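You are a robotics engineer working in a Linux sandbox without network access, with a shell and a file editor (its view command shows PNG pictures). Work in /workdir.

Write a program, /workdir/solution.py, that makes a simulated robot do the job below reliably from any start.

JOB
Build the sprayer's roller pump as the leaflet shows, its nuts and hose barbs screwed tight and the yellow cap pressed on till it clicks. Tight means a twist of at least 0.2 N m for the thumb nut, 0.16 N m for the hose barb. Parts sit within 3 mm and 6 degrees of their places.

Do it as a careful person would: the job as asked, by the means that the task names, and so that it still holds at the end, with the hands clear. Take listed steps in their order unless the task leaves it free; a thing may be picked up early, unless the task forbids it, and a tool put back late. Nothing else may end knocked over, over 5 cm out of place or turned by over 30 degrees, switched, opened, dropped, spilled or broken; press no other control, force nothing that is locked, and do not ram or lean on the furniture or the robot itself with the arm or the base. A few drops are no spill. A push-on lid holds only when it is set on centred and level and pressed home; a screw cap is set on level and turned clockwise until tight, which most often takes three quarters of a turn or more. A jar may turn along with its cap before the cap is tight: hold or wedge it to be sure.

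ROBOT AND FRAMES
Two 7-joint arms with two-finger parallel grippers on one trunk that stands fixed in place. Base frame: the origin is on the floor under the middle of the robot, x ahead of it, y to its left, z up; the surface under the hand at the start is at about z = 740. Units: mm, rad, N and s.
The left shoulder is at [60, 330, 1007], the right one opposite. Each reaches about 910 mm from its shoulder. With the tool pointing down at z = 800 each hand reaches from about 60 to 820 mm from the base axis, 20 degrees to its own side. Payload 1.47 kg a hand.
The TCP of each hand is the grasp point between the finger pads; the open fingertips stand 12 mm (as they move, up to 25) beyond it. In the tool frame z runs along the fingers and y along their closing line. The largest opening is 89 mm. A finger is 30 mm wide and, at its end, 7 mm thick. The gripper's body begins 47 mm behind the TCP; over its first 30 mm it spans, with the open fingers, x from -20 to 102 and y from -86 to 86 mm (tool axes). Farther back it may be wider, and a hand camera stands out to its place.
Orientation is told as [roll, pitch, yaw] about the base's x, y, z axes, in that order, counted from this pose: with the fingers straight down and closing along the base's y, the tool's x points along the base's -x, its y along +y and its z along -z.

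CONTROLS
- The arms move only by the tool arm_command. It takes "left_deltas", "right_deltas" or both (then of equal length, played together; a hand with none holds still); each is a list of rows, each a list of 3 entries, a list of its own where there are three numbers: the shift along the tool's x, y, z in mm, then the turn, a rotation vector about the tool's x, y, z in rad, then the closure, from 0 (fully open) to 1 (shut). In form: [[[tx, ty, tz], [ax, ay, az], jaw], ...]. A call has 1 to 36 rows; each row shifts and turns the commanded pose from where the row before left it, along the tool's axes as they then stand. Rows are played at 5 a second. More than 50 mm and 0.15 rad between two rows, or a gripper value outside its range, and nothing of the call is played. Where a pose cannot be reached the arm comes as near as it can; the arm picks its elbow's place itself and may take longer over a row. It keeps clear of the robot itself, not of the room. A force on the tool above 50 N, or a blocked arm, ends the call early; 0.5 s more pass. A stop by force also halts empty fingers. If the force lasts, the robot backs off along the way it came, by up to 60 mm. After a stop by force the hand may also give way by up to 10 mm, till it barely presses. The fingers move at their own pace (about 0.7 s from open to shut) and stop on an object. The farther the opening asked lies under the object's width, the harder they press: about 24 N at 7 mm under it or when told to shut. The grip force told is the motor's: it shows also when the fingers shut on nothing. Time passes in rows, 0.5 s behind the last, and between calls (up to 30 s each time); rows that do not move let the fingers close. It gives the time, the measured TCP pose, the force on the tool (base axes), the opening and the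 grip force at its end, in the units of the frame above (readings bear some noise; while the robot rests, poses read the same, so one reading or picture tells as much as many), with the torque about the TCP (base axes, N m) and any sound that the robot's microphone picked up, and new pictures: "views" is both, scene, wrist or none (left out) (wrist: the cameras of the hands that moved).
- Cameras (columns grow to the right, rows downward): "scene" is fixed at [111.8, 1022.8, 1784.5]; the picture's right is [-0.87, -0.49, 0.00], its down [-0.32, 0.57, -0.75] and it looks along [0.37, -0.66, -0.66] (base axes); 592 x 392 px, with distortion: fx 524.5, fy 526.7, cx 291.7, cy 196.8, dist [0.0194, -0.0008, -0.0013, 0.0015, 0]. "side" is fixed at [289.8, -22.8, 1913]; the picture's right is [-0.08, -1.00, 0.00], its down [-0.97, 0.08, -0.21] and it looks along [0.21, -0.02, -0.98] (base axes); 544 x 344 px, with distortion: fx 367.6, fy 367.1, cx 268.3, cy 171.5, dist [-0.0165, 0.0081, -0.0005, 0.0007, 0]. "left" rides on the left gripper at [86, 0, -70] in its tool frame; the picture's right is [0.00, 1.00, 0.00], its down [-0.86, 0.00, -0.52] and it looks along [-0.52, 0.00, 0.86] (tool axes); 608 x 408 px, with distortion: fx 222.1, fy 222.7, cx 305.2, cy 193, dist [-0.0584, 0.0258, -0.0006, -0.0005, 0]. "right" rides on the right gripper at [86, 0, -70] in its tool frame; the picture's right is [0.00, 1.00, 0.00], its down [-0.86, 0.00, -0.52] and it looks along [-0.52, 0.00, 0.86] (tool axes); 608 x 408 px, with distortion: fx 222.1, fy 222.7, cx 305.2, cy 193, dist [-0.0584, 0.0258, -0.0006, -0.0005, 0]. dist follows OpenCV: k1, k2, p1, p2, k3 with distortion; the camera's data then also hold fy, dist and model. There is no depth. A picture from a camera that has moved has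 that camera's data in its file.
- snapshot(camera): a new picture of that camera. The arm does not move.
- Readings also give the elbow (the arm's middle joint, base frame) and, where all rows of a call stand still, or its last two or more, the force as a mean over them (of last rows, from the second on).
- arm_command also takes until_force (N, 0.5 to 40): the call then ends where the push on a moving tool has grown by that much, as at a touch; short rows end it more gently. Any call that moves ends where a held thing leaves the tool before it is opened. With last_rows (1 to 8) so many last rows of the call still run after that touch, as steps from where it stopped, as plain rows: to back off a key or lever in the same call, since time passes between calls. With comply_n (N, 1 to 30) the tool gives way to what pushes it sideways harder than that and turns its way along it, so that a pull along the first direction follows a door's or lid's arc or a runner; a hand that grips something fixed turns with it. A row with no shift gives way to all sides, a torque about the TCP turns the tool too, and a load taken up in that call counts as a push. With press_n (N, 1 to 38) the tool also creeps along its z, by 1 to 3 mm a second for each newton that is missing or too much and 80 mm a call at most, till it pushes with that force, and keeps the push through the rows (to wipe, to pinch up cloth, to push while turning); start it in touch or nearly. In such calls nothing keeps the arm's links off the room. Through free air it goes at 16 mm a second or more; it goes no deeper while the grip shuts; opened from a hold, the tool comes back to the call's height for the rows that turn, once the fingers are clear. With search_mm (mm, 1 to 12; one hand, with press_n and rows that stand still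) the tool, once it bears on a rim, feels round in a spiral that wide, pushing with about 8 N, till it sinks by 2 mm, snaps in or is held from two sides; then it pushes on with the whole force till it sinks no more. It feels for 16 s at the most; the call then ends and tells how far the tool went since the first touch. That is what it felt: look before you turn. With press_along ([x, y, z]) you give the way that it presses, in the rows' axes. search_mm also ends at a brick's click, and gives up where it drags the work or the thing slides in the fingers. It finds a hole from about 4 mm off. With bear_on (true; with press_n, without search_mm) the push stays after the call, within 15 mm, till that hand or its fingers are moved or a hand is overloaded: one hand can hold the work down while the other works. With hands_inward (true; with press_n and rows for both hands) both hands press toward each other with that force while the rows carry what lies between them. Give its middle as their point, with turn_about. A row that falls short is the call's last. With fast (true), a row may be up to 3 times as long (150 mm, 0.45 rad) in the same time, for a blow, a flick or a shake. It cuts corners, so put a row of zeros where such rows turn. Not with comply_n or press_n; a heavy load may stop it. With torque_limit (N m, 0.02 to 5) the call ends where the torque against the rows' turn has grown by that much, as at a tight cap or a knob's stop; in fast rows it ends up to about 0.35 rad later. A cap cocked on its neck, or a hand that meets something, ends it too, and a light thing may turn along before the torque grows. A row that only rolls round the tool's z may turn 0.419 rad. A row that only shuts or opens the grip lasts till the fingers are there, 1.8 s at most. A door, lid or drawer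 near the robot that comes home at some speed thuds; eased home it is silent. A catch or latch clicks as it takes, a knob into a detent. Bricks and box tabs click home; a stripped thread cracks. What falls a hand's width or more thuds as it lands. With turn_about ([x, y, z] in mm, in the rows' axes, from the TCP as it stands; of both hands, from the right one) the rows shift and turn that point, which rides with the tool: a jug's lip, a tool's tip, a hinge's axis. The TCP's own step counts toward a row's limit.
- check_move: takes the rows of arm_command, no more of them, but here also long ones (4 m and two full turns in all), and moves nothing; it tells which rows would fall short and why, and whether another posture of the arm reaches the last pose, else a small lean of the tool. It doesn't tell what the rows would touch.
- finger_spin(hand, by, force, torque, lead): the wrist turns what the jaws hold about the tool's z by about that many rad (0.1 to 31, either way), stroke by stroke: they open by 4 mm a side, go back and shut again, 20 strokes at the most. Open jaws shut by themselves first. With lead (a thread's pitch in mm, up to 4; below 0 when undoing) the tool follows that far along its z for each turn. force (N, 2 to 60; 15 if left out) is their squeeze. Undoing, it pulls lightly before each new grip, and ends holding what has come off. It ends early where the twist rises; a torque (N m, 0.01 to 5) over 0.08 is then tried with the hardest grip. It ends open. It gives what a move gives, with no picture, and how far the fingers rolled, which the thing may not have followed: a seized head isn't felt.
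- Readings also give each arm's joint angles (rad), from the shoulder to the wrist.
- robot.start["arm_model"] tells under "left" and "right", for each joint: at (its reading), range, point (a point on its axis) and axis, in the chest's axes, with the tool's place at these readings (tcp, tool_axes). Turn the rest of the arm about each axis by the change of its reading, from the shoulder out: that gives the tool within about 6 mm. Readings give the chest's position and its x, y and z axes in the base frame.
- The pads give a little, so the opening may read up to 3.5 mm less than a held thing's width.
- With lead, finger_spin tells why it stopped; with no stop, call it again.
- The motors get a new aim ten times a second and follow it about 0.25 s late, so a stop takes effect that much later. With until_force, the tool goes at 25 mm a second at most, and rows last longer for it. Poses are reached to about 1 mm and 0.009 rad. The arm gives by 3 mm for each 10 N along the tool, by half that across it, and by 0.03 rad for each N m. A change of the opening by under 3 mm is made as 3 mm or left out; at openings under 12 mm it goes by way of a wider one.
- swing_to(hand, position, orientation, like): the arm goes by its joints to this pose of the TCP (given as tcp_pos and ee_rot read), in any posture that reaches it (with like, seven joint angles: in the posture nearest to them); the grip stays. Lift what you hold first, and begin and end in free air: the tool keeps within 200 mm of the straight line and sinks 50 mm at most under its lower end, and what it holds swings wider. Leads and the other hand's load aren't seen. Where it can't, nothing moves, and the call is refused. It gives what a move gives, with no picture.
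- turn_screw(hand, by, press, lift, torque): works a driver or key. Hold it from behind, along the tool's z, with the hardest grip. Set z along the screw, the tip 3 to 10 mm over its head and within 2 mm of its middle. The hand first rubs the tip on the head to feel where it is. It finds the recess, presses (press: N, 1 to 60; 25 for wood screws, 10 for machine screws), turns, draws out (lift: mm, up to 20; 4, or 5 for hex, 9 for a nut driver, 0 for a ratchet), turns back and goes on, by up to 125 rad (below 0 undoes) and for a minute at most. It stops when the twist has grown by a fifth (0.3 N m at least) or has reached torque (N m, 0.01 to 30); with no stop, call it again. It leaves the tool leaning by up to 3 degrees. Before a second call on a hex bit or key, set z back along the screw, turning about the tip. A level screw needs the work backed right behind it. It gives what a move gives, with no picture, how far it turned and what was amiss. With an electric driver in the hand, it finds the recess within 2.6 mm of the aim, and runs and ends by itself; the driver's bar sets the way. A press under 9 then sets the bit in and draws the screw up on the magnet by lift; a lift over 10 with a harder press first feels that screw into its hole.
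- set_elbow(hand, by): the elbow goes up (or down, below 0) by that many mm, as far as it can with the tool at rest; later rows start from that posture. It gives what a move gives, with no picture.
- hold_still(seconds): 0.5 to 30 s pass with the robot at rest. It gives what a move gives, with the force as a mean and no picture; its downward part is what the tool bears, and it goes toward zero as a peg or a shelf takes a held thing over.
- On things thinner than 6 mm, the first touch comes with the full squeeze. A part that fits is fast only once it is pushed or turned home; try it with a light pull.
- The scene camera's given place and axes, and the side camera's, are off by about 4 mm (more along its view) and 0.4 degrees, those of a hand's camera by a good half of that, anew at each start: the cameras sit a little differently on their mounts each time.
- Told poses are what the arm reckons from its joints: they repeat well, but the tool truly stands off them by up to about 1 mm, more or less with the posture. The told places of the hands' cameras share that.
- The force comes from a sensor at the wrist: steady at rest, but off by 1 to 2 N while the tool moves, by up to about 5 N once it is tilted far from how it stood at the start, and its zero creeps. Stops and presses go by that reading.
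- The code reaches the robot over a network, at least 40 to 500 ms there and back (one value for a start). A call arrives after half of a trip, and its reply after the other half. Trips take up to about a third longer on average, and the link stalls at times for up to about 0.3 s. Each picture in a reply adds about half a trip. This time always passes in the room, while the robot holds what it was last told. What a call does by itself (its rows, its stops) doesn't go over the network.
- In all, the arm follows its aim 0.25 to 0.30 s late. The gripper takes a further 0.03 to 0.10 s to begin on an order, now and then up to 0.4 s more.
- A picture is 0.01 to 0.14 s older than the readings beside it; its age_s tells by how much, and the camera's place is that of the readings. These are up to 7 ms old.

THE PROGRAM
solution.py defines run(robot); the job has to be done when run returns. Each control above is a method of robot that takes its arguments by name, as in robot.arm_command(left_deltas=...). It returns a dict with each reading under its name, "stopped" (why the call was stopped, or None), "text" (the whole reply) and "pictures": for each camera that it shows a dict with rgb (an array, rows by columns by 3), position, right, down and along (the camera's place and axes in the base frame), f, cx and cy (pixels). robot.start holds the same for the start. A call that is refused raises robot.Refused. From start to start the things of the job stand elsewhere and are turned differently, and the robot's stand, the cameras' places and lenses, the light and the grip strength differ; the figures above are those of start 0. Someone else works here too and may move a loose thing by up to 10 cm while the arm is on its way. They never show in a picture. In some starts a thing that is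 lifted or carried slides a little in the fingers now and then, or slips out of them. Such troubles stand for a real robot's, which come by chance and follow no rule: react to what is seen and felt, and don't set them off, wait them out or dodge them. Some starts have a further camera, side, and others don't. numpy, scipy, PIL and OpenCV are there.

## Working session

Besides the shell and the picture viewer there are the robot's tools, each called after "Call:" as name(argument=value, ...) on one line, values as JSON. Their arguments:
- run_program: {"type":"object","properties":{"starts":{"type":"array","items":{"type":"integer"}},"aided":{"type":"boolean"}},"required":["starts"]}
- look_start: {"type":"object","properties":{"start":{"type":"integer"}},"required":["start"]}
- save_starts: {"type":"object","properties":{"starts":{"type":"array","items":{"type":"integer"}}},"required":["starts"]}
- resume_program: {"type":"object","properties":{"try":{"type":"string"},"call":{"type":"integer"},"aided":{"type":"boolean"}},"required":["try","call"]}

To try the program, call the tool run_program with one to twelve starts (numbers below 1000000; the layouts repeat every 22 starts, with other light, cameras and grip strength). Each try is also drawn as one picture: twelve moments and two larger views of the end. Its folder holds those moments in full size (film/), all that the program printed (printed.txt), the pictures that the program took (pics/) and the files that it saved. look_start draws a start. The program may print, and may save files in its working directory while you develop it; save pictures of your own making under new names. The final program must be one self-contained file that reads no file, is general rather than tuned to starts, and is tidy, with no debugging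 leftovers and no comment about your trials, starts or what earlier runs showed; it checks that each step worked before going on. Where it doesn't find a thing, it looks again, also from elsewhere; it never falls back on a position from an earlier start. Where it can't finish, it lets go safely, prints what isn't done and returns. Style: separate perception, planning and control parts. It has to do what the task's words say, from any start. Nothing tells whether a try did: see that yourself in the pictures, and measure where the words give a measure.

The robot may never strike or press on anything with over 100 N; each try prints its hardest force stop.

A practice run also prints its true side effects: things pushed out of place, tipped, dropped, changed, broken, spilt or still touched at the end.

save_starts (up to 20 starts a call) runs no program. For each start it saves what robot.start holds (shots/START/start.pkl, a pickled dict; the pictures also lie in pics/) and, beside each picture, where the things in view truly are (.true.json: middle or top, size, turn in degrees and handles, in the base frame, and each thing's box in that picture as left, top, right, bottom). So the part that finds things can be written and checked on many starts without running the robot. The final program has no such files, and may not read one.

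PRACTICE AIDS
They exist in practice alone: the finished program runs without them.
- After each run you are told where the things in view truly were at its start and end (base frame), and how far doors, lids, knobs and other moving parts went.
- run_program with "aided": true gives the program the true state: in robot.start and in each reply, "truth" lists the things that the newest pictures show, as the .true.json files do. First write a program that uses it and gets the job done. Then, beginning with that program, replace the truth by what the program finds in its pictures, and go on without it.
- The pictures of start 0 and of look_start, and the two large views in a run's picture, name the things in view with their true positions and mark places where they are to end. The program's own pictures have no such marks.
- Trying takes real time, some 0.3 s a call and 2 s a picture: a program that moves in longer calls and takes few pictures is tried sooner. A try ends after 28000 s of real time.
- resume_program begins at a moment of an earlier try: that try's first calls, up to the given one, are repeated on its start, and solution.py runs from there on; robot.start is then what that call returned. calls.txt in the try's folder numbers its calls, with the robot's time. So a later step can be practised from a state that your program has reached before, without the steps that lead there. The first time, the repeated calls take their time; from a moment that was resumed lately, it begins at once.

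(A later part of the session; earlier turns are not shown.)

```bash
cd /workdir && cat src/14_kinds* src/20_view*
```

```text
class Kind:
    """A kind of thing: its shape and colour, and the tilts at which it can rest on a level top.

    period is the turn about its axis after which it looks the same, 0 for a round thing.
    levels are the heights at which other things can rest on it.
    spots are (colour, points, weight): the points show in that colour, or do not if the weight is below 0.
    bores are the radii of the holes in its bottom and top, 0 for a closed end, where these tell it from a like thing.
    """

    def __init__(self, name, count, shape, colour, tilts=(0,), period=0.0, levels=(), two_ended=False, bores=()):
        self.name, self.count, self.shape, self.colour = name, count, shape, colour
        self.tilts, self.period, self.levels, self.two_ended = np.radians(tilts), period, levels, two_ended
        self.height, self.bores = float(shape.corners[:, 2].max()), bores
        self.spots = self.skin_spots()
        self.skin = np.vstack([np.linspace(*np.split(solid.corners(), 2), 9).reshape(-1, 3) for solid in shape.solids])

    def rests(self):
        """Lists of rotations in which the thing can rest: one for each tilt and, if it leans, each quarter circle."""
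        step = min(0.3, 9 / self.shape.reach)
        spins = np.linspace(0, self.period, int(np.ceil(self.period / step)) or 1, endpoint=False)
        for tilt in self.tilts:
            if tilt % np.pi == 0:
                yield [turn(Z * spin) @ turn(Y * tilt) for spin in spins]
                continue
            for yaws in np.split(np.arange(24) * np.pi / 12, 4)[2 * self.two_ended:]:
                yield [turn(Z * yaw) @ turn(Y * tilt) @ turn(Z * spin)
                       for yaw in yaws for spin in (spins if self.shape.reach > 50 else [0])]

    def skin_spots(self):
        """The thing's colour is to show just under its skin, and not a little way outside it."""
        depth = float(np.clip(self.shape.reach / 20, 1.5, 3))
        low, high = self.shape.corners.min(0) - 4 * depth, self.shape.corners.max(0) + 4 * depth
        points = np.random.default_rng(0).uniform(low, high, (6000, 3))
        distance = self.shape.distance(points) / depth
        count = int(np.clip(2.5 * self.shape.reach, 50, 150))
        return [(self.colour, points[(distance < -0.7) & (distance > -2)][:count], 1.5),
                (self.colour, points[(distance > 1.5) & (distance < 3) & (points[:, 2] > 0)][:count], -0.6)]


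PUMP = Kind('pump body', 1, BODY, 'red', period=np.pi, levels=(BASE_TOP,))
PUMP.spots = [('red', np.vstack([ring(14.5, PORT_TOP, 8, port) for port in PORTS]), 0.5),
              ('pale', ring(59, FACE, 24), 0.5),
              ('table', box(-72, 72, -127, 127, 0, 4).corners(), -0.3),
              ('table', box(-84, 84, -139, 139, 0, 4).corners(), 0.3)]
ROLLER_RACK = Kind('rack', 1, RACK, 'wood', period=np.pi, levels=(4.0, 15.0))
ROTOR_BLOCK = Kind('block', 1, BLOCK, 'wood', period=np.pi / 2, levels=(6.3, 24.3))
ROTOR = Kind('rotor', 1, Shape([SlottedDrum(41.5, STUB, 61.6, SLOTS, SLOT_RADIUS, 10.0), Tube(7.5, 0, 111, chamfer=1.5)]),
             'brown', tilts=(0, 25, 90), period=2 * np.pi / SLOTS)
ROLLER = Kind('roller', SLOTS, Shape([Tube(9.5, 0, 44, chamfer=1.2)]), 'pale', tilts=(0, 90), two_ended=True)
PLATE = Kind('end plate', 1,
             Shape([Tube(67.5, 0, PLATE_THICKNESS, 17.7), Tube(23.6, PLATE_THICKNESS - 1, BOSS_TOP, 17.7),
                    Tube(20, 0, POCKET_FLOOR, 8.0, plain=True)],
                   [circle_edge(8.0, POCKET_FLOOR)] + [circle_edge(4.6, PLATE_THICKNESS, stud) for stud in STUDS]),
             'pale', period=np.pi / 2)
NUT = Kind('thumb nut', len(STUDS), Shape([Tube(7.8, 0, 11.5, 4.0), Tube(12.7, 11, 23, 4.0)]), 'yellow',
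           tilts=(0, 66, 90, 180), bores=(4.0, 4.0))
SEAL = Kind('seal', 1, Shape([Tube(17.3, 0, 8, 7.6, chamfer=0.8)]), 'dark', two_ended=True)
BEARING = Kind('bearing', 1,
               Shape([Tube(17.5, 0, 11, 7.6)], [circle_edge(r, z) for r in (10.6, 14.7) for z in (0, 11)]),
               'shiny', two_ended=True)
BARB = Kind('hose barb', len(PORTS),
            Shape([Tube(9.2, 0, 12), Prism(ring(15.4, 0, 6, phase=np.pi / 6), 11.4, 24.6), Tube(9.4, 24, 52)],
                  [circle_edge(6.3, z) for z in (0, 52)]),
            'dark', tilts=(0, 97.4), period=np.pi / 3)
CAP = Kind('cap', 1, Shape([Tube(12.2, 0, 21.5, chamfer=1.2)], [circle_edge(7.8, 0)]), 'yellow',
           tilts=(0, 90, 180), bores=(7.8, 0.0))
ROTOR.spots[0] = ('brown', np.vstack([ring(r, z, SLOTS, phase=np.pi / SLOTS) for r in (18, 28, 38) for z in (22, 58)]), 1.0)
ROTOR.spots.append(('grey', np.vstack([ring(3, z, 3) for z in (85, 97, 108)]), 1.0))
PLATE.spots.append(('pale', STUDS + 0.7 * PLATE_THICKNESS * Z, -0.4))
TENT = Kind('leaflet', 1, LEAFLET, 'pale')
PARTS = (ROTOR, PLATE, ROLLER, NUT, CAP, BEARING, BARB, SEAL)

# Parts that sink in are known by a circle of some colour and radius on their end face.
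END_FACES = {ROLLER: ('pale', 3.5), SEAL: ('dark', 12.5), BEARING: ('orange', 12.6)}


class Thing:
    """A thing of some kind at a pose."""

    def __init__(self, kind, pose):
        self.kind, self.pose = kind, pose

    @property
    def middle(self):
        return apply(self.pose, self.kind.shape.middle)

    @property
    def axis(self):
        return self.pose[:3, 2]

    @property
    def corners(self):
        return apply(self.pose, self.kind.shape.corners)

    def rest_at(self, pose):
        """Takes a pose, lowered onto the table; of two like ends, the lower one counts as the base."""
        if self.kind.two_ended and pose[2, 2] < 0:
            pose = pose @ frame(self.kind.height * Z, turn(X * np.pi))
        self.pose = shifted(pose, (TABLE - apply(pose, self.kind.shape.corners)[:, 2].min()) * Z)

    def other_rests(self):
        """The thing in the same place, tipped into the other ways in which it might rest."""
        across = unit(np.cross(Z, self.axis)) if abs(self.axis[2]) < 0.99 else X
        tilts = [tilt * side for tilt in self.kind.tilts for side in (1, -1)[:1 + (0 < tilt < np.pi)]]
        for tilt in tilts:
            if abs(tilt - tilt_of(self.pose)) > 0.2 and (np.sin(tilt) ** 2 > 0.5) == (abs(self.axis[2]) < 0.7):
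                other = Thing(self.kind, turned(self.pose, across * (tilt - tilt_of(self.pose)), self.middle))
                other.pose = shifted(other.pose, (self.corners[:, 2].min() - other.corners[:, 2].min()) * Z)
                yield other

    def slid(self):
        """A lying thing, slid some way along its length to either side."""
        way = unit(self.axis * [1, 1, 0]) * self.kind.height
        return [Thing(self.kind, shifted(self.pose, share * way)) for share in (-0.4, -0.2, 0.2, 0.4)
                if abs(self.axis[2]) < 0.5]

    def distance(self, points):
        return self.kind.shape.distance(apply(inverse(self.pose), points))

    def hides(self, points, eye):
        back = inverse(self.pose)
        return self.kind.shape.hides(apply(back, points), apply(back, eye))


# ======================================================================================================================
# Perception
# ======================================================================================================================

TABLE_COLOUR = np.array([92.0, 118.0, 102.0])
DOUBTFUL, LIKELY, SURE = 0.7, 0.98, 1.15
MOUNT_SPREAD = np.array([2.5, 2.5, 2.5, 0.005, 0.005, 0.005])

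# Tests on a pixel's redness log(R/G), blueness log(B/G) and brightness (the table's is 1), after white balance.
COLOURS = {
    'table': lambda red, blue, light: red < -0.125,
    'pale': lambda red, blue, light: ((red > -0.125) & (red < 0.125 - 0.2 * blue) & (blue > -0.28 - 0.7 * red)
                                      & (light > np.clip(0.9 + 1.5 * blue - red, 0.5, 0.78))),
    'dark': lambda red, blue, light: (red > -0.125) & (red < 0.2) & (blue > -0.3) & (light < 0.82),
    'yellow': lambda red, blue, light: (red > -0.1) & (blue < -0.27) & (blue < -0.13 - 1.7 * red) & (light > 0.3),
    'wood': lambda red, blue, light: (red > 0.11) & (blue < -0.08) & (blue > -0.13 - 1.7 * red) & (light > 0.8),
    'brown': lambda red, blue, light: (red > 0.08) & (blue < 0.2 - 0.55 * red) & (light < 1.05),
    'grey': lambda red, blue, light: abs(red) < 0.125,
    'shiny': lambda red, blue, light: (red > -0.1) & (blue > -0.15 - 0.9 * red) & (light > 0.7),
    'orange': lambda red, blue, light: red > 0.25,
    'red': lambda red, blue, light: (red > 0.5) & (blue > -0.3),
}


class Camera:
    """A hand's camera: its pose in the tool frame, as told and as now known, and its last known colour balance."""

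    def __init__(self, picture, tool):
        axes = np.column_stack([picture['right'], picture['down'], picture['along']])
        self.told_mount = inverse(tool) @ frame(picture['position'], Rotation.from_matrix(axes).as_matrix())
        self.mount, self.gain = self.told_mount, np.ones(3)

    def balance(self, rgb):
        """Sets the gains that give the table its known colour, if enough of it shows."""
        pixels = rgb[::2, ::2].reshape(-1, 3) + 1.0
        pixels = pixels[pixels[:, 1] > 35]
        green = np.log(pixels[:, 1] / pixels[:, 0]) + 0.5 * np.log(pixels[:, 1] / pixels[:, 2])
        greenest = np.sort(green)[-1000:].min(initial=1)
        if greenest > 0.15:
            self.gain = TABLE_COLOUR / np.median(pixels[green > greenest - 0.15], axis=0)


class View:
    """One picture of a hand's camera, rid of its distortion."""

    def __init__(self, picture, camera, tool, width):
        self.camera, self.tool, self.width = camera, tool, width
        self.lens = np.array([[picture['f'], 0, picture['cx']], [0, picture['fy'], picture['cy']], [0, 0, 1]])
        self.size = picture['rgb'].shape[1::-1]
        camera.balance(picture['rgb'])
        source, _ = cv2.initUndistortRectifyMap(self.lens, np.asarray(picture['dist'], float), None, self.lens,
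                                                self.size, cv2.CV_32FC2)
        image = cv2.remap((picture['rgb'] * camera.gain).astype(np.float32), source, None, cv2.INTER_CUBIC)
        self.image = cv2.GaussianBlur(image, (0, 0), 0.6)
        self.inside = ((source > 0) & (source < np.subtract(self.size, 1))).all(axis=2)
        self.remount()

    def remount(self):
        """Takes over the camera's place on its mount as now known."""
        self.pose = self.tool @ self.camera.mount
        self.eye = self.pose[:3, 3]
        self.matrix = self.lens @ inverse(self.pose)[:3]
        covered = (~self.inside).astype(np.uint8)
        for solid in gripper(round(self.width)).solids[:6]:
            cv2.fillConvexPoly(covered, self.silhouette(apply(self.tool @ GRIPPER_IN_TOOL, solid.corners())), 1)
        covered[int(0.86 * self.size[1]):] = 1
        covered[0] = covered[:, 0] = covered[:, -1] = 1
        self.clear = cv2.dilate(covered, np.ones((7, 7), np.uint8)) == 0
        self.masks = {}

    def project(self, points):
        seen = points @ self.matrix[:, :3].T + self.matrix[:, 3]
        return seen[..., :2] / np.maximum(seen[..., 2:], 1)

    def silhouette(self, points):
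        return cv2.convexHull(self.project(points).round().clip(-5000, 5000).astype(np.int32))

    def places(self, points):
        """Where points fall in the flattened picture; points outside it fall on its border."""
        u, v, w = self.matrix[:, :3] @ points.reshape(-1, 3).T + self.matrix[:, 3:]
        w = np.maximum(w, 1)
        columns = np.minimum(np.maximum(u / w + 0.5, 0), self.size[0] - 1).astype(np.int32)
        rows = np.minimum(np.maximum(v / w + 0.5, 0), self.size[1] - 1).astype(np.int32)
        return (rows * self.size[0] + columns).reshape(points.shape[:-1])

    def rays(self, pixels):
        flat = (np.asarray(pixels, float) - self.lens[:2, 2]) / np.diag(self.lens)[:2]
        return unit(np.concatenate([flat, np.ones_like(flat[..., :1])], axis=-1)) @ self.pose[:3, :3].T

    def at_height(self, pixels, z):
        rays = self.rays(pixels)
        return self.eye + rays * (z - self.eye[2]) / np.minimum(rays[..., 2:], -0.05)

    def mask(self, colour):
        if colour not in self.masks:
            r, g, b = cv2.split(np.maximum(self.image, 0) + 2)
            self.masks[colour] = COLOURS[colour](np.log(r / g), np.log(b / g), g / TABLE_COLOUR[1]) & self.clear
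        return self.masks[colour]

    def sees(self, points, others=()):
        """Which points show in the picture, covered neither by the gripper nor by other things."""
        seen = self.clear.take(self.places(points))
        for other in others:
            if seen.any():
                seen[seen] = ~other.hides(points[seen], self.eye)
        return seen

    def nearest_edges(self, pixels, normals, span):
        """Offsets (px) along the normals to the picture's nearest strong edges, and the strengths of these."""
        offsets = np.arange(-round(2 * span) - 2, round(2 * span) + 3) / 2
        profile = 0
        for side in (-1, 0, 1):
            line = (pixels + side * normals[:, ::-1] * [-1, 1])[:, None] + normals[:, None] * offsets[:, None]
            profile = profile + cv2.remap(self.image, line.astype(np.float32), None, cv2.INTER_CUBIC) / 3
        slope = norm(profile[:, 2:] - profile[:, :-2])
        before, here, after = slope[:, :-2], slope[:, 1:-1], slope[:, 2:]
        offsets = offsets[2:-2]
        merit = np.where((here > before) & (here >= after), np.sqrt(here) * np.exp(-(offsets / span) ** 2 / 0.72), 0)
        best = np.arange(len(pixels)), merit.argmax(axis=1)
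        bend = np.minimum(before[best] - 2 * here[best] + after[best], -1e-6)
        fine = np.clip(0.25 * (before[best] - after[best]) / bend, -0.5, 0.5)
        in_shade = np.maximum(1, np.sqrt(200 / (norm(profile[:, 2:-2][best]) + 20)))
        return offsets[best[1]] + fine, np.where(merit[best] > 0, here[best] * in_shade, 0)


def in_the_way(thing, others, eye):
    """The other things that come near the line of sight to a thing."""
    middle = thing.middle
    length = norm(eye - middle)
    toward = (eye - middle) / length
    near = []
    for other in others:
        away = other.middle - middle
        miss = norm(away - toward * np.clip(away @ toward, 0, length))
        if other is not thing and miss < other.kind.shape.reach + thing.kind.shape.reach:
            near.append(other)
    return near


def outline(thing, view, others):
    """The thing's edges that the view shows, as points and tangents."""
    eye = apply(inverse(thing.pose), view.eye)
    points, tangents = thing.kind.shape.edges(eye)
    shown = view.sees(apply(thing.pose, points))
    shown[shown] = ~thing.kind.shape.hides(points[shown], eye)
    points, tangents = apply(thing.pose, points[shown]), tangents[shown] @ thing.pose[:3, :3].T
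    shown = view.sees(points, in_the_way(thing, others, view.eye))
    return points[shown], tangents[shown]


def edge_equations(thing, view, points, tangents, span):
    """How far the picture's edges lie from the thing's, and how that changes as the thing or the camera moves."""
< truncated lines 279-281 >
...* [1, -1]
    misses, strengths = view.nearest_edges(pixels, normals, span)
    pull = np.column_stack([np.sum((view.project(points + 0.1 * axis) - pixels) * normals, 1) / 0.1
                            for axis in (X, Y, Z)])
    by_thing = np.hstack([pull, np.cross(points - thing.middle, pull)])
    axes = view.pose[:3, :3]
    by_camera = -np.hstack([pull @ axes, np.cross(points - view.eye, pull) @ axes])
    return misses, np.clip((strengths - 4) / 14, 0, 1), by_thing, by_camera


def resting_spread(thing, place=6.0, height=0.4):
    """How far a thing on a level top may be off, as a 6x6 covariance of shift and turn."""
    spread = np.diag([place ** 2, place ** 2, height ** 2, 0.003 ** 2, 0.003 ** 2, 0])
    standing = abs(thing.axis[2]) > 0.99
    if not standing or thing.kind.period:
        spread[5, 5] = 0.15 ** 2
    if not standing:
        tipping = unit(np.cross(Z, thing.axis))
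        spread[3:, 3:] += 0.02 ** 2 * np.outer(tipping, tipping)
        if thing.kind is ROTOR:
            spread[3:, 3:] += 0.15 ** 2 * np.outer(thing.axis, thing.axis)
    return spread + 1e-8 * np.eye(6)


def fit(things, spread, views, others=(), spans=(5, 3.5, 2.5, 1.5, 1.5), camera=None):
    """Moves the things, and the camera on its mount if one is given, until their edges lie on the pictures' edges.

    spread is the covariance of the things' shifts and turns. Returns the share of the edges that are borne out.
    """
    size = 6 * len(things) + 6
    stiffness = np.linalg.inv(block_diag(spread, np.diag(MOUNT_SPREAD ** 2)))
    moved, borne_out = np.zeros(size), 0.0
    if camera:
        moved[-6:] = np.concatenate(offset(np.eye(4), inverse(camera.told_mount) @ camera.mount))
    for span in spans:
        rows, misses, weights = [], [], []
        for (k, thing), view in itertools.product(enumerate(things), views):
            points, tangents = outline(thing, view, [*things, *others])
            if len(points) > 3:
                zoom = max(1.0, view.lens[0, 0] / norm(thing.middle - view.eye)) if span > 2 else 1.0
                miss, weight, by_thing, by_camera = edge_equations(thing, view, points, tangents, span * zoom)
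                row = np.zeros((len(points), size))
                row[:, 6 * k:6 * k + 6] = by_thing
                row[:, -6:] = by_camera * (view.camera is camera)
                rows.append(row / zoom), misses.append(miss / zoom), weights.append(weight)
        if not rows:
            return 0.0
        rows, misses, weights = np.vstack(rows), np.concatenate(misses), np.concatenate(weights)
        step = np.zeros(size)
        for _ in range(6):
            trust = weights / (1 + ((misses - rows @ step) / (0.25 * span)) ** 2)
            step = np.linalg.solve(rows.T @ (rows * trust[:, None]) + stiffness,
                                   rows.T @ (trust * misses) - stiffness @ moved)
        moved += step
        for thing, own in zip(things, step.reshape(-1, 6)):
            thing.pose = shifted(turned(thing.pose, own[3:], thing.middle), own[:3])
        if camera:
            camera.mount = camera.mount @ frame(step[-6:-3], turn(step[-3:]))
            for view in views:
                view.remount()
        borne_out = float(np.mean(weights * (abs(misses - rows @ step) < 0.9)))
    return borne_out


def colour_share(colour, points, views, others=()):
    """For each point, the share of the views in which it shows in this colour."""
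    hits, counts = 0.0, 0.0
    for view in views:
        places = view.places(points)
        seen = view.sees(points[0], others)[None] if others else view.clear.take(places)
        hits, counts = hits + (seen & view.mask(colour).take(places)), counts + seen
    return (hits + 0.005) / (counts + 0.01)


def likeness(kind, poses, views, others=()):
    """How well poses agree with the pictures' colours, 1 at best. A single pose may have others in front of it."""
    score = 1.0
    for colour, points, weight in kind.spots:
        points = points @ poses[:, :3, :3].transpose(0, 2, 1) + poses[:, None, :3, 3]
        share = colour_share(colour, points, views, others)
        score = score - abs(weight) * (1 - share if weight > 0 else share ** 3).mean(axis=1)
    return score


def wrong_ends(thing, views):
    """How strongly the views show a hole where the thing has a closed end, or none where it has one: 0 to 1."""
    wrong, weights, radius = 0.0, 0.1, max(thing.kind.bores, default=0)
    for bore, z, outward in zip(thing.kind.bores, (0, thing.kind.height), (-1, 1)):
        inner, rim = (apply(thing.pose, ring(r, z, 8)) for r in (0.5 * radius, radius + 2))
        for view in views:
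            weight = max(0.0, outward * unit(view.eye - rim.mean(axis=0)) @ thing.axis - 0.3) * view.sees(rim).all()
            darkest, around = (view.image[..., 1].take(view.places(points)) for points in (inner, rim))
            hollow = darkest.min() < 0.7 * np.median(around)
            wrong, weights = wrong + weight * (hollow != (bore > 0)), weights + weight
    return wrong / weights


def examine(thing, views, others, place=6.0):
    """Fits a resting thing to the views. Returns how well its edges, and how well its colours, are borne out."""
    edges = fit([thing], resting_spread(thing, place), views, others)
    tall = [other for other in others if other.kind.height > 50]
    return edges - 0.4 * wrong_ends(thing, views), likeness(thing.kind, thing.pose[None], views, tall)[0]


def bright_disc(centre, radius, view, others):
    """The middle of a bright level disc within a few mm of a point; None if too little of its rim shows."""
    spokes = ring(1, 0, 36)
    spokes = spokes[view.sees(centre + (radius + 1) * spokes + 2 * Z, others)]
    if len(spokes) < 24:
        return None
    centres = centre + np.array([(x, y, 0) for x, y in itertools.product(np.linspace(-4.5, 4.5, 37), repeat=2)])
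    inner, outer = (cv2.remap(view.image[..., 1], view.project(centres[:, None] + r * spokes).astype(np.float32), None,
                              cv2.INTER_LINEAR) for r in (radius - 0.6, radius + 0.6))
    return centres[(inner - outer).mean(axis=1).argmax()]


def best_views(point, views, others, count=5):
    """The views that show a point from nearest and steepest."""
    around = point + np.vstack([ring(8, 0, 4), [[0, 0, 0]]])
    clear = [view for view in views if view.sees(around, others).sum() >= 4]
    return sorted(clear, key=lambda view: norm(view.eye - point) / unit(view.eye - point)[2] ** 2)[:count]


def blobs(colour, view, reach, explained=None):
    """The middles of patches of a colour that may be things of some reach.

    With a list of things that explain some of the picture, these are left out and long patches are halved.
    """
    mask = view.mask(colour).astype(np.uint8)
    for thing in explained or []:
        cv2.fillConvexPoly(mask, view.silhouette(thing.corners), 0)
    mask = cv2.morphologyEx(mask, cv2.MORPH_OPEN, np.ones((2 if explained is None else 4,) * 2, np.uint8))
    if colour == 'red':
        mask = cv2.morphologyEx(mask, cv2.MORPH_CLOSE, np.ones((31, 31), np.uint8))
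    _, labels, stats, middles = cv2.connectedComponentsWithStats(mask)
    for label in 1 + np.flatnonzero(stats[1:, cv2.CC_STAT_AREA] > 15):
        a, b, c = view.at_height(middles[label] + np.array([[0, 0], [1, 0], [0, 1]]), TABLE + 15)
        size = stats[label, cv2.CC_STAT_AREA] * norm(np.cross(b - a, c - a)) / reach ** 2
        if explained is not None and 2 < size < 8:
            pixels = np.argwhere(labels == label)[:, ::-1]
            along = (pixels - middles[label]) @ np.linalg.eigh(np.cov(pixels.T))[1][:, 1]
            yield from (pixels[side * along > 0].mean(axis=0) for side in (-1, 1))
        elif 0.15 < size < 4:
            yield middles[label]


def levels_under(point, fixtures):
    """The heights at which something may rest near a point."""
    levels = [TABLE]
    for fixture in fixtures:
        if fixture.distance(np.array([[point[0], point[1], TABLE + 1]]))[0] < 20:
            levels += [TABLE + level for level in fixture.kind.levels]
    return levels


def guess_rest(kind, rotations, level, view, pixel, views):
    """The resting thing of a kind, near a pixel's line of sight, that agrees best with the views; and its likeness."""
    poses = []
    for rotation in rotations:
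        middle = rotation @ kind.spots[0][1].mean(axis=0)
        lift = level - (kind.shape.corners @ rotation[2]).min()
        poses.append(frame(view.at_height(pixel, lift + middle[2]) - middle, rotation))
    poses = np.array(poses)
    for stage, step in enumerate(np.geomspace(max(6, kind.shape.reach / 5), 1.5, 3 + int(kind.shape.reach / 50))):
        poses = np.repeat(poses, 9, axis=0)
        poses[:, :2, 3] += np.tile(list(itertools.product((-step, 0, step), repeat=2)), (len(poses) // 9, 1))
        scores = likeness(kind, poses, views)
        poses = poses[np.argsort(-scores)[:max(60 >> stage, 8)]]
    return Thing(kind, poses[0]), float(scores.max())


def overlap(thing, others):
    inner = apply(thing.pose, thing.kind.spots[0][1])
    return any(np.mean(other.distance(inner) < -1.5) > 0.1 for other in others)


def borne(thing, others):
    """Whether the table or another thing lies right under the thing's lowest points."""
    corners = thing.corners
    lowest = corners[corners[:, 2] < corners[:, 2].min() + 1]
    return lowest[0, 2] < TABLE + 2 or any(other.distance(lowest.mean(axis=0)) < 3 for other in others)


def on_bench(point):
    return 230 < point[0] < 1000 and abs(point[1]) < 900


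def recognise(kinds, view, pixel, views, others):
    """The resting thing of one of the kinds that best explains the views near a pixel's line of sight; its score."""
    levels = levels_under(view.at_height(pixel, TABLE + 20), others)
    guesses = [guess_rest(kind, rotations, level, view, pixel, views[:4])
               for kind in kinds for rotations in kind.rests() for level in levels]
    guesses = [(thing, score) for thing, score in guesses if borne(thing, others) and not overlap(thing, others)]
    least = max([0.5] + [score for _, score in guesses]) - 0.3
    scores = {thing: examine(thing, views, others) for thing, score in guesses if score > least}
    if not scores:
        return None, 0.0

    def merit(thing):
        return scores[thing][0] + scores[thing][1] / 2

    best = max(scores, key=merit)
    if scores[best][0] < 0.6 and sum(scores[best]) > DOUBTFUL:
        scores.update({thing: examine(thing, views, others) for thing in best.slid() if not overlap(thing, others)})
        best = max(scores, key=merit)
    return best, sum(scores[best])


def detect(kinds, views, known, wanted=on_bench, enough=1):
    """Finds resting things of some kinds that share a colour. Returns them with their scores, the surest first.

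    If the patches of that colour do not yield enough, it goes on to what is left of them, for things may touch.
    """
    colour, reach = kinds[0].colour, max(kind.shape.reach for kind in kinds)
    found, sure = [], []
    for leftovers in (False, True):
        explained = [thing for thing in known + sure if thing.kind.colour == colour] if leftovers else None
        seeds = [(view, pixel) for view in views if len(sure) < enough for pixel in blobs(colour, view, reach, explained)]
        tried = []
        for view, pixel in sorted(seeds, key=lambda seed: seed[0].rays(seed[1])[2]):
            spot, others = view.at_height(pixel, TABLE + 20), known + sure
            if len(sure) == enough or not wanted(spot) or sum(norm(spot - other) < 0.5 * reach for other in tried) > 1:
                continue
            if any(other.hides(spot[None] - 10 * unit(view.eye - spot), view.eye)[0]
                   for other in others if other.kind.colour == colour or other.kind.height > 30):
                continue
            tried.append(spot)
            witnesses = best_views(spot, views, known) or [view]
            thing, score = recognise(kinds, view, pixel, witnesses, others)
            if score > DOUBTFUL and wanted(thing.middle):
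                found.append((score if len(witnesses) > 1 else min(score, LIKELY), thing))
                sure += [thing] * int(found[-1][0] > SURE)
    distinct = []
    for score, thing in sorted(found, key=lambda pair: -pair[0]):
        if not overlap(thing, [other for _, other in distinct]):
            distinct.append((score, thing))
    return distinct


class Bench:
    """The table top as far as the views show it, with the leaflet and whatever else stands about on it."""

    PITCH, CORNER = 5.0, np.array([150.0, -950.0, TABLE])

    def __init__(self, views):
        self.cells = self.grid(190, 400) + self.CORNER
        bare = np.any([view.mask('table').take(view.places(self.cells)) for view in views], axis=0)
        labels, _ = ndimage.label(ndimage.binary_opening(bare, iterations=2))
        top = self.cells[labels == 1 + np.bincount(labels.ravel(), minlength=2)[1:].argmax()]
        self.top = Prism(cv2.convexHull(top[:, :2].astype(np.float32))[:, 0], -1e4, 1e4)
        self.covered = ~bare & (self.top.distance(self.cells) < 0)

    def grid(self, *counts):
        return np.moveaxis(np.indices((*counts, 1)), 0, -1)[:, :, 0] * self.PITCH

    def holds(self, points, margin=10):
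        return self.top.distance(np.asarray(points)) < -margin

    def leaflet(self):
        """The leaflet is known by its foot edge, with covered table behind it and bare table before and beside it."""
        half, finds = LEAFLET_WIDTH / 2 - self.PITCH, []
        for yaw in np.radians(np.arange(-45, 46)):
            local = (self.grid(101, 101) - [50 * self.PITCH, 50 * self.PITCH, 0]) @ turn(Z * yaw)
            under = box(0, 40, -half, half, -1, 1).distance(local) < 0
            around = (box(-25, 40, -half - 25, half + 25, -1, 1).distance(local) < 0) & ~under
            scores = cv2.filter2D(self.covered.astype(np.float32), -1, under / under.sum() - around / around.sum())
            finds.append((scores.max(), yaw, self.cells.reshape(-1, 3)[scores.argmax()]))
        score, yaw, place = max(finds, key=lambda find: find[0])
        return [Thing(TENT, frame(place - 2 * heading(yaw), turn(Z * yaw)) @ LEAFLET_STANDING)] * int(score > 0.6)

    def clutter(self, known):
        """Columns over the wider patches of covered table that no known thing explains."""
        unexplained = self.covered.copy()
        for thing in known:
            shadow = Prism(cv2.convexHull(thing.corners[:, :2].astype(np.float32))[:, 0], -1e4, 1e4)
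            unexplained[unexplained] = shadow.distance(self.cells[unexplained]) > (90 if thing.kind is TENT else 15)
        labels, count = ndimage.label(ndimage.binary_opening(unexplained, np.ones((9, 9))))
        plans = [cv2.convexHull(self.cells[labels == 1 + k, :2].astype(np.float32))[:, 0] for k in range(count)]
        return [Thing(Kind('clutter', 1, Shape([Prism(plan, 0, 200)]), 'pale'), frame(TABLE * Z)) for plan in plans]
```

```bash
cd /workdir && cat src/25_world*
```

```text
class World:
    """What is known of the bench: the pump, the parts in it, the loose parts, and the things to keep clear of."""

    def __init__(self, pump):
        self.pump, self.bench = pump, None
        self.fixtures, self.seated, self.loose, self.doubtful = [], [], [], []

    @property
    def things(self):
        return [self.pump, *self.seated, *self.fixtures, *self.loose]

    @property
    def rotor(self):
        return next(thing for thing in self.seated if thing.kind is ROTOR)

    def besides(self, *things):
        return [other for other in self.things if other not in things]

    def lacking(self, kind):
        return kind.count - sum(thing.kind is kind for thing in self.things)

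    def open_ground(self, point):
        return self.bench.holds(point) and all(fixture.distance(point) > 3 for fixture in self.fixtures
                                               if not fixture.kind.levels)

    def add_found(self, kinds, views, into):
        """Looks for things of some kinds in the views and adds as many as are lacking."""
        for _, group in itertools.groupby(kinds, key=lambda kind: kind.colour if kind is not PLATE else None):
            group = [kind for kind in group if self.lacking(kind)]
            if group:
                for score, thing in detect(group, views, self.things, self.open_ground, sum(map(self.lacking, group))):
                    (into if score > LIKELY and self.lacking(thing.kind) else self.doubtful).append(thing)

    def map_bench(self, views):
        """Finds everything on the bench that is not yet in the pump."""
        self.bench = Bench(views)
        self.fixtures, self.loose, self.doubtful = self.bench.leaflet(), [], []
        self.add_found((ROLLER_RACK, ROTOR_BLOCK), views, self.fixtures)
        self.add_found(PARTS, views, self.loose)
        self.fixtures += self.bench.clutter(self.things)

    def confirm(self, thing, views):
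        """Fits a loose part to close views, tipped over if that suits them better. Returns whether it is there."""
        others = self.besides(thing)
        edges = examine(thing, views, others, 3.0)[0]
        for rival in list(thing.other_rests()) if thing.kind.bores else []:
            if (more := examine(rival, views, others)[0]) > edges + 0.1:
                thing.pose, edges = rival.pose, more
        bare = colour_share('table', apply(thing.pose, thing.kind.spots[0][1])[None], views).mean()
        return edges > 0.4 and bare < 0.2

    def end_face_share(self, thing, views):
        """How much of a sunken part's end face shows in its colour; what is hidden counts half."""
        colour, radius = END_FACES[thing.kind]
        points = apply(thing.pose, ring(radius, thing.kind.height, 24))
        return colour_share(colour, points[None], views, self.besides(thing)).mean()

    def locate_rollers(self, views):
        """Finds where each seated roller stands in its slot."""
        offsets = {thing: [] for thing in self.seated if thing.kind is ROLLER}
        for view in views:
            self.locate_pump([view])
            for roller, seen in offsets.items():
                top = bright_disc(apply(roller.pose, ROLLER.height * Z), 8.2, view, [self.pump, self.rotor])
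                seen += [] if top is None else [top - self.rotor.middle]
        for roller, seen in offsets.items():
            if seen:
                roller.pose[:2, 3] = (self.rotor.middle + np.median(seen, axis=0))[:2]

    def calibrate(self, views):
        """Finds how a camera sits on its mount, from its views of the bare pump body from all sides."""
        for _ in range(5):
            self.pump.pose[2, 3] = TABLE
            fit([self.pump], resting_spread(self.pump, height=0.05), views, spans=(12, 9, 7, 5, 3.5, 2.5, 1.5, 1.5),
                camera=views[0].camera)

    def locate_pump(self, views, others=()):
        """Fits the pump and the parts in it to the views, as one piece but for the rotor's turn and a little play."""
        things = [self.pump] + [thing for thing in self.seated if thing.kind in (ROTOR, PLATE)]
        spread = np.kron(np.ones((len(things),) * 2), np.diag([2.0, 2.0, 1.5, 0, 0, 0]) ** 2)
        play = {PUMP: (0.01, 0.002), ROTOR: (0.15, 0.1), PLATE: (0.3, 0.01)}
        spread += block_diag(*[np.diag([shift, shift, 0.05, 0.001, 0.001, spin]) ** 2
                               for shift, spin in (play[thing.kind] for thing in things)])
        before = self.pump.pose
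        borne_out = fit(things, spread, views, [*self.besides(*things), *others], spans=(3, 2.5, 1.5, 1.5))
        for thing in self.seated:
            if thing not in things:
                thing.pose = self.pump.pose @ inverse(before) @ thing.pose
        return borne_out
```

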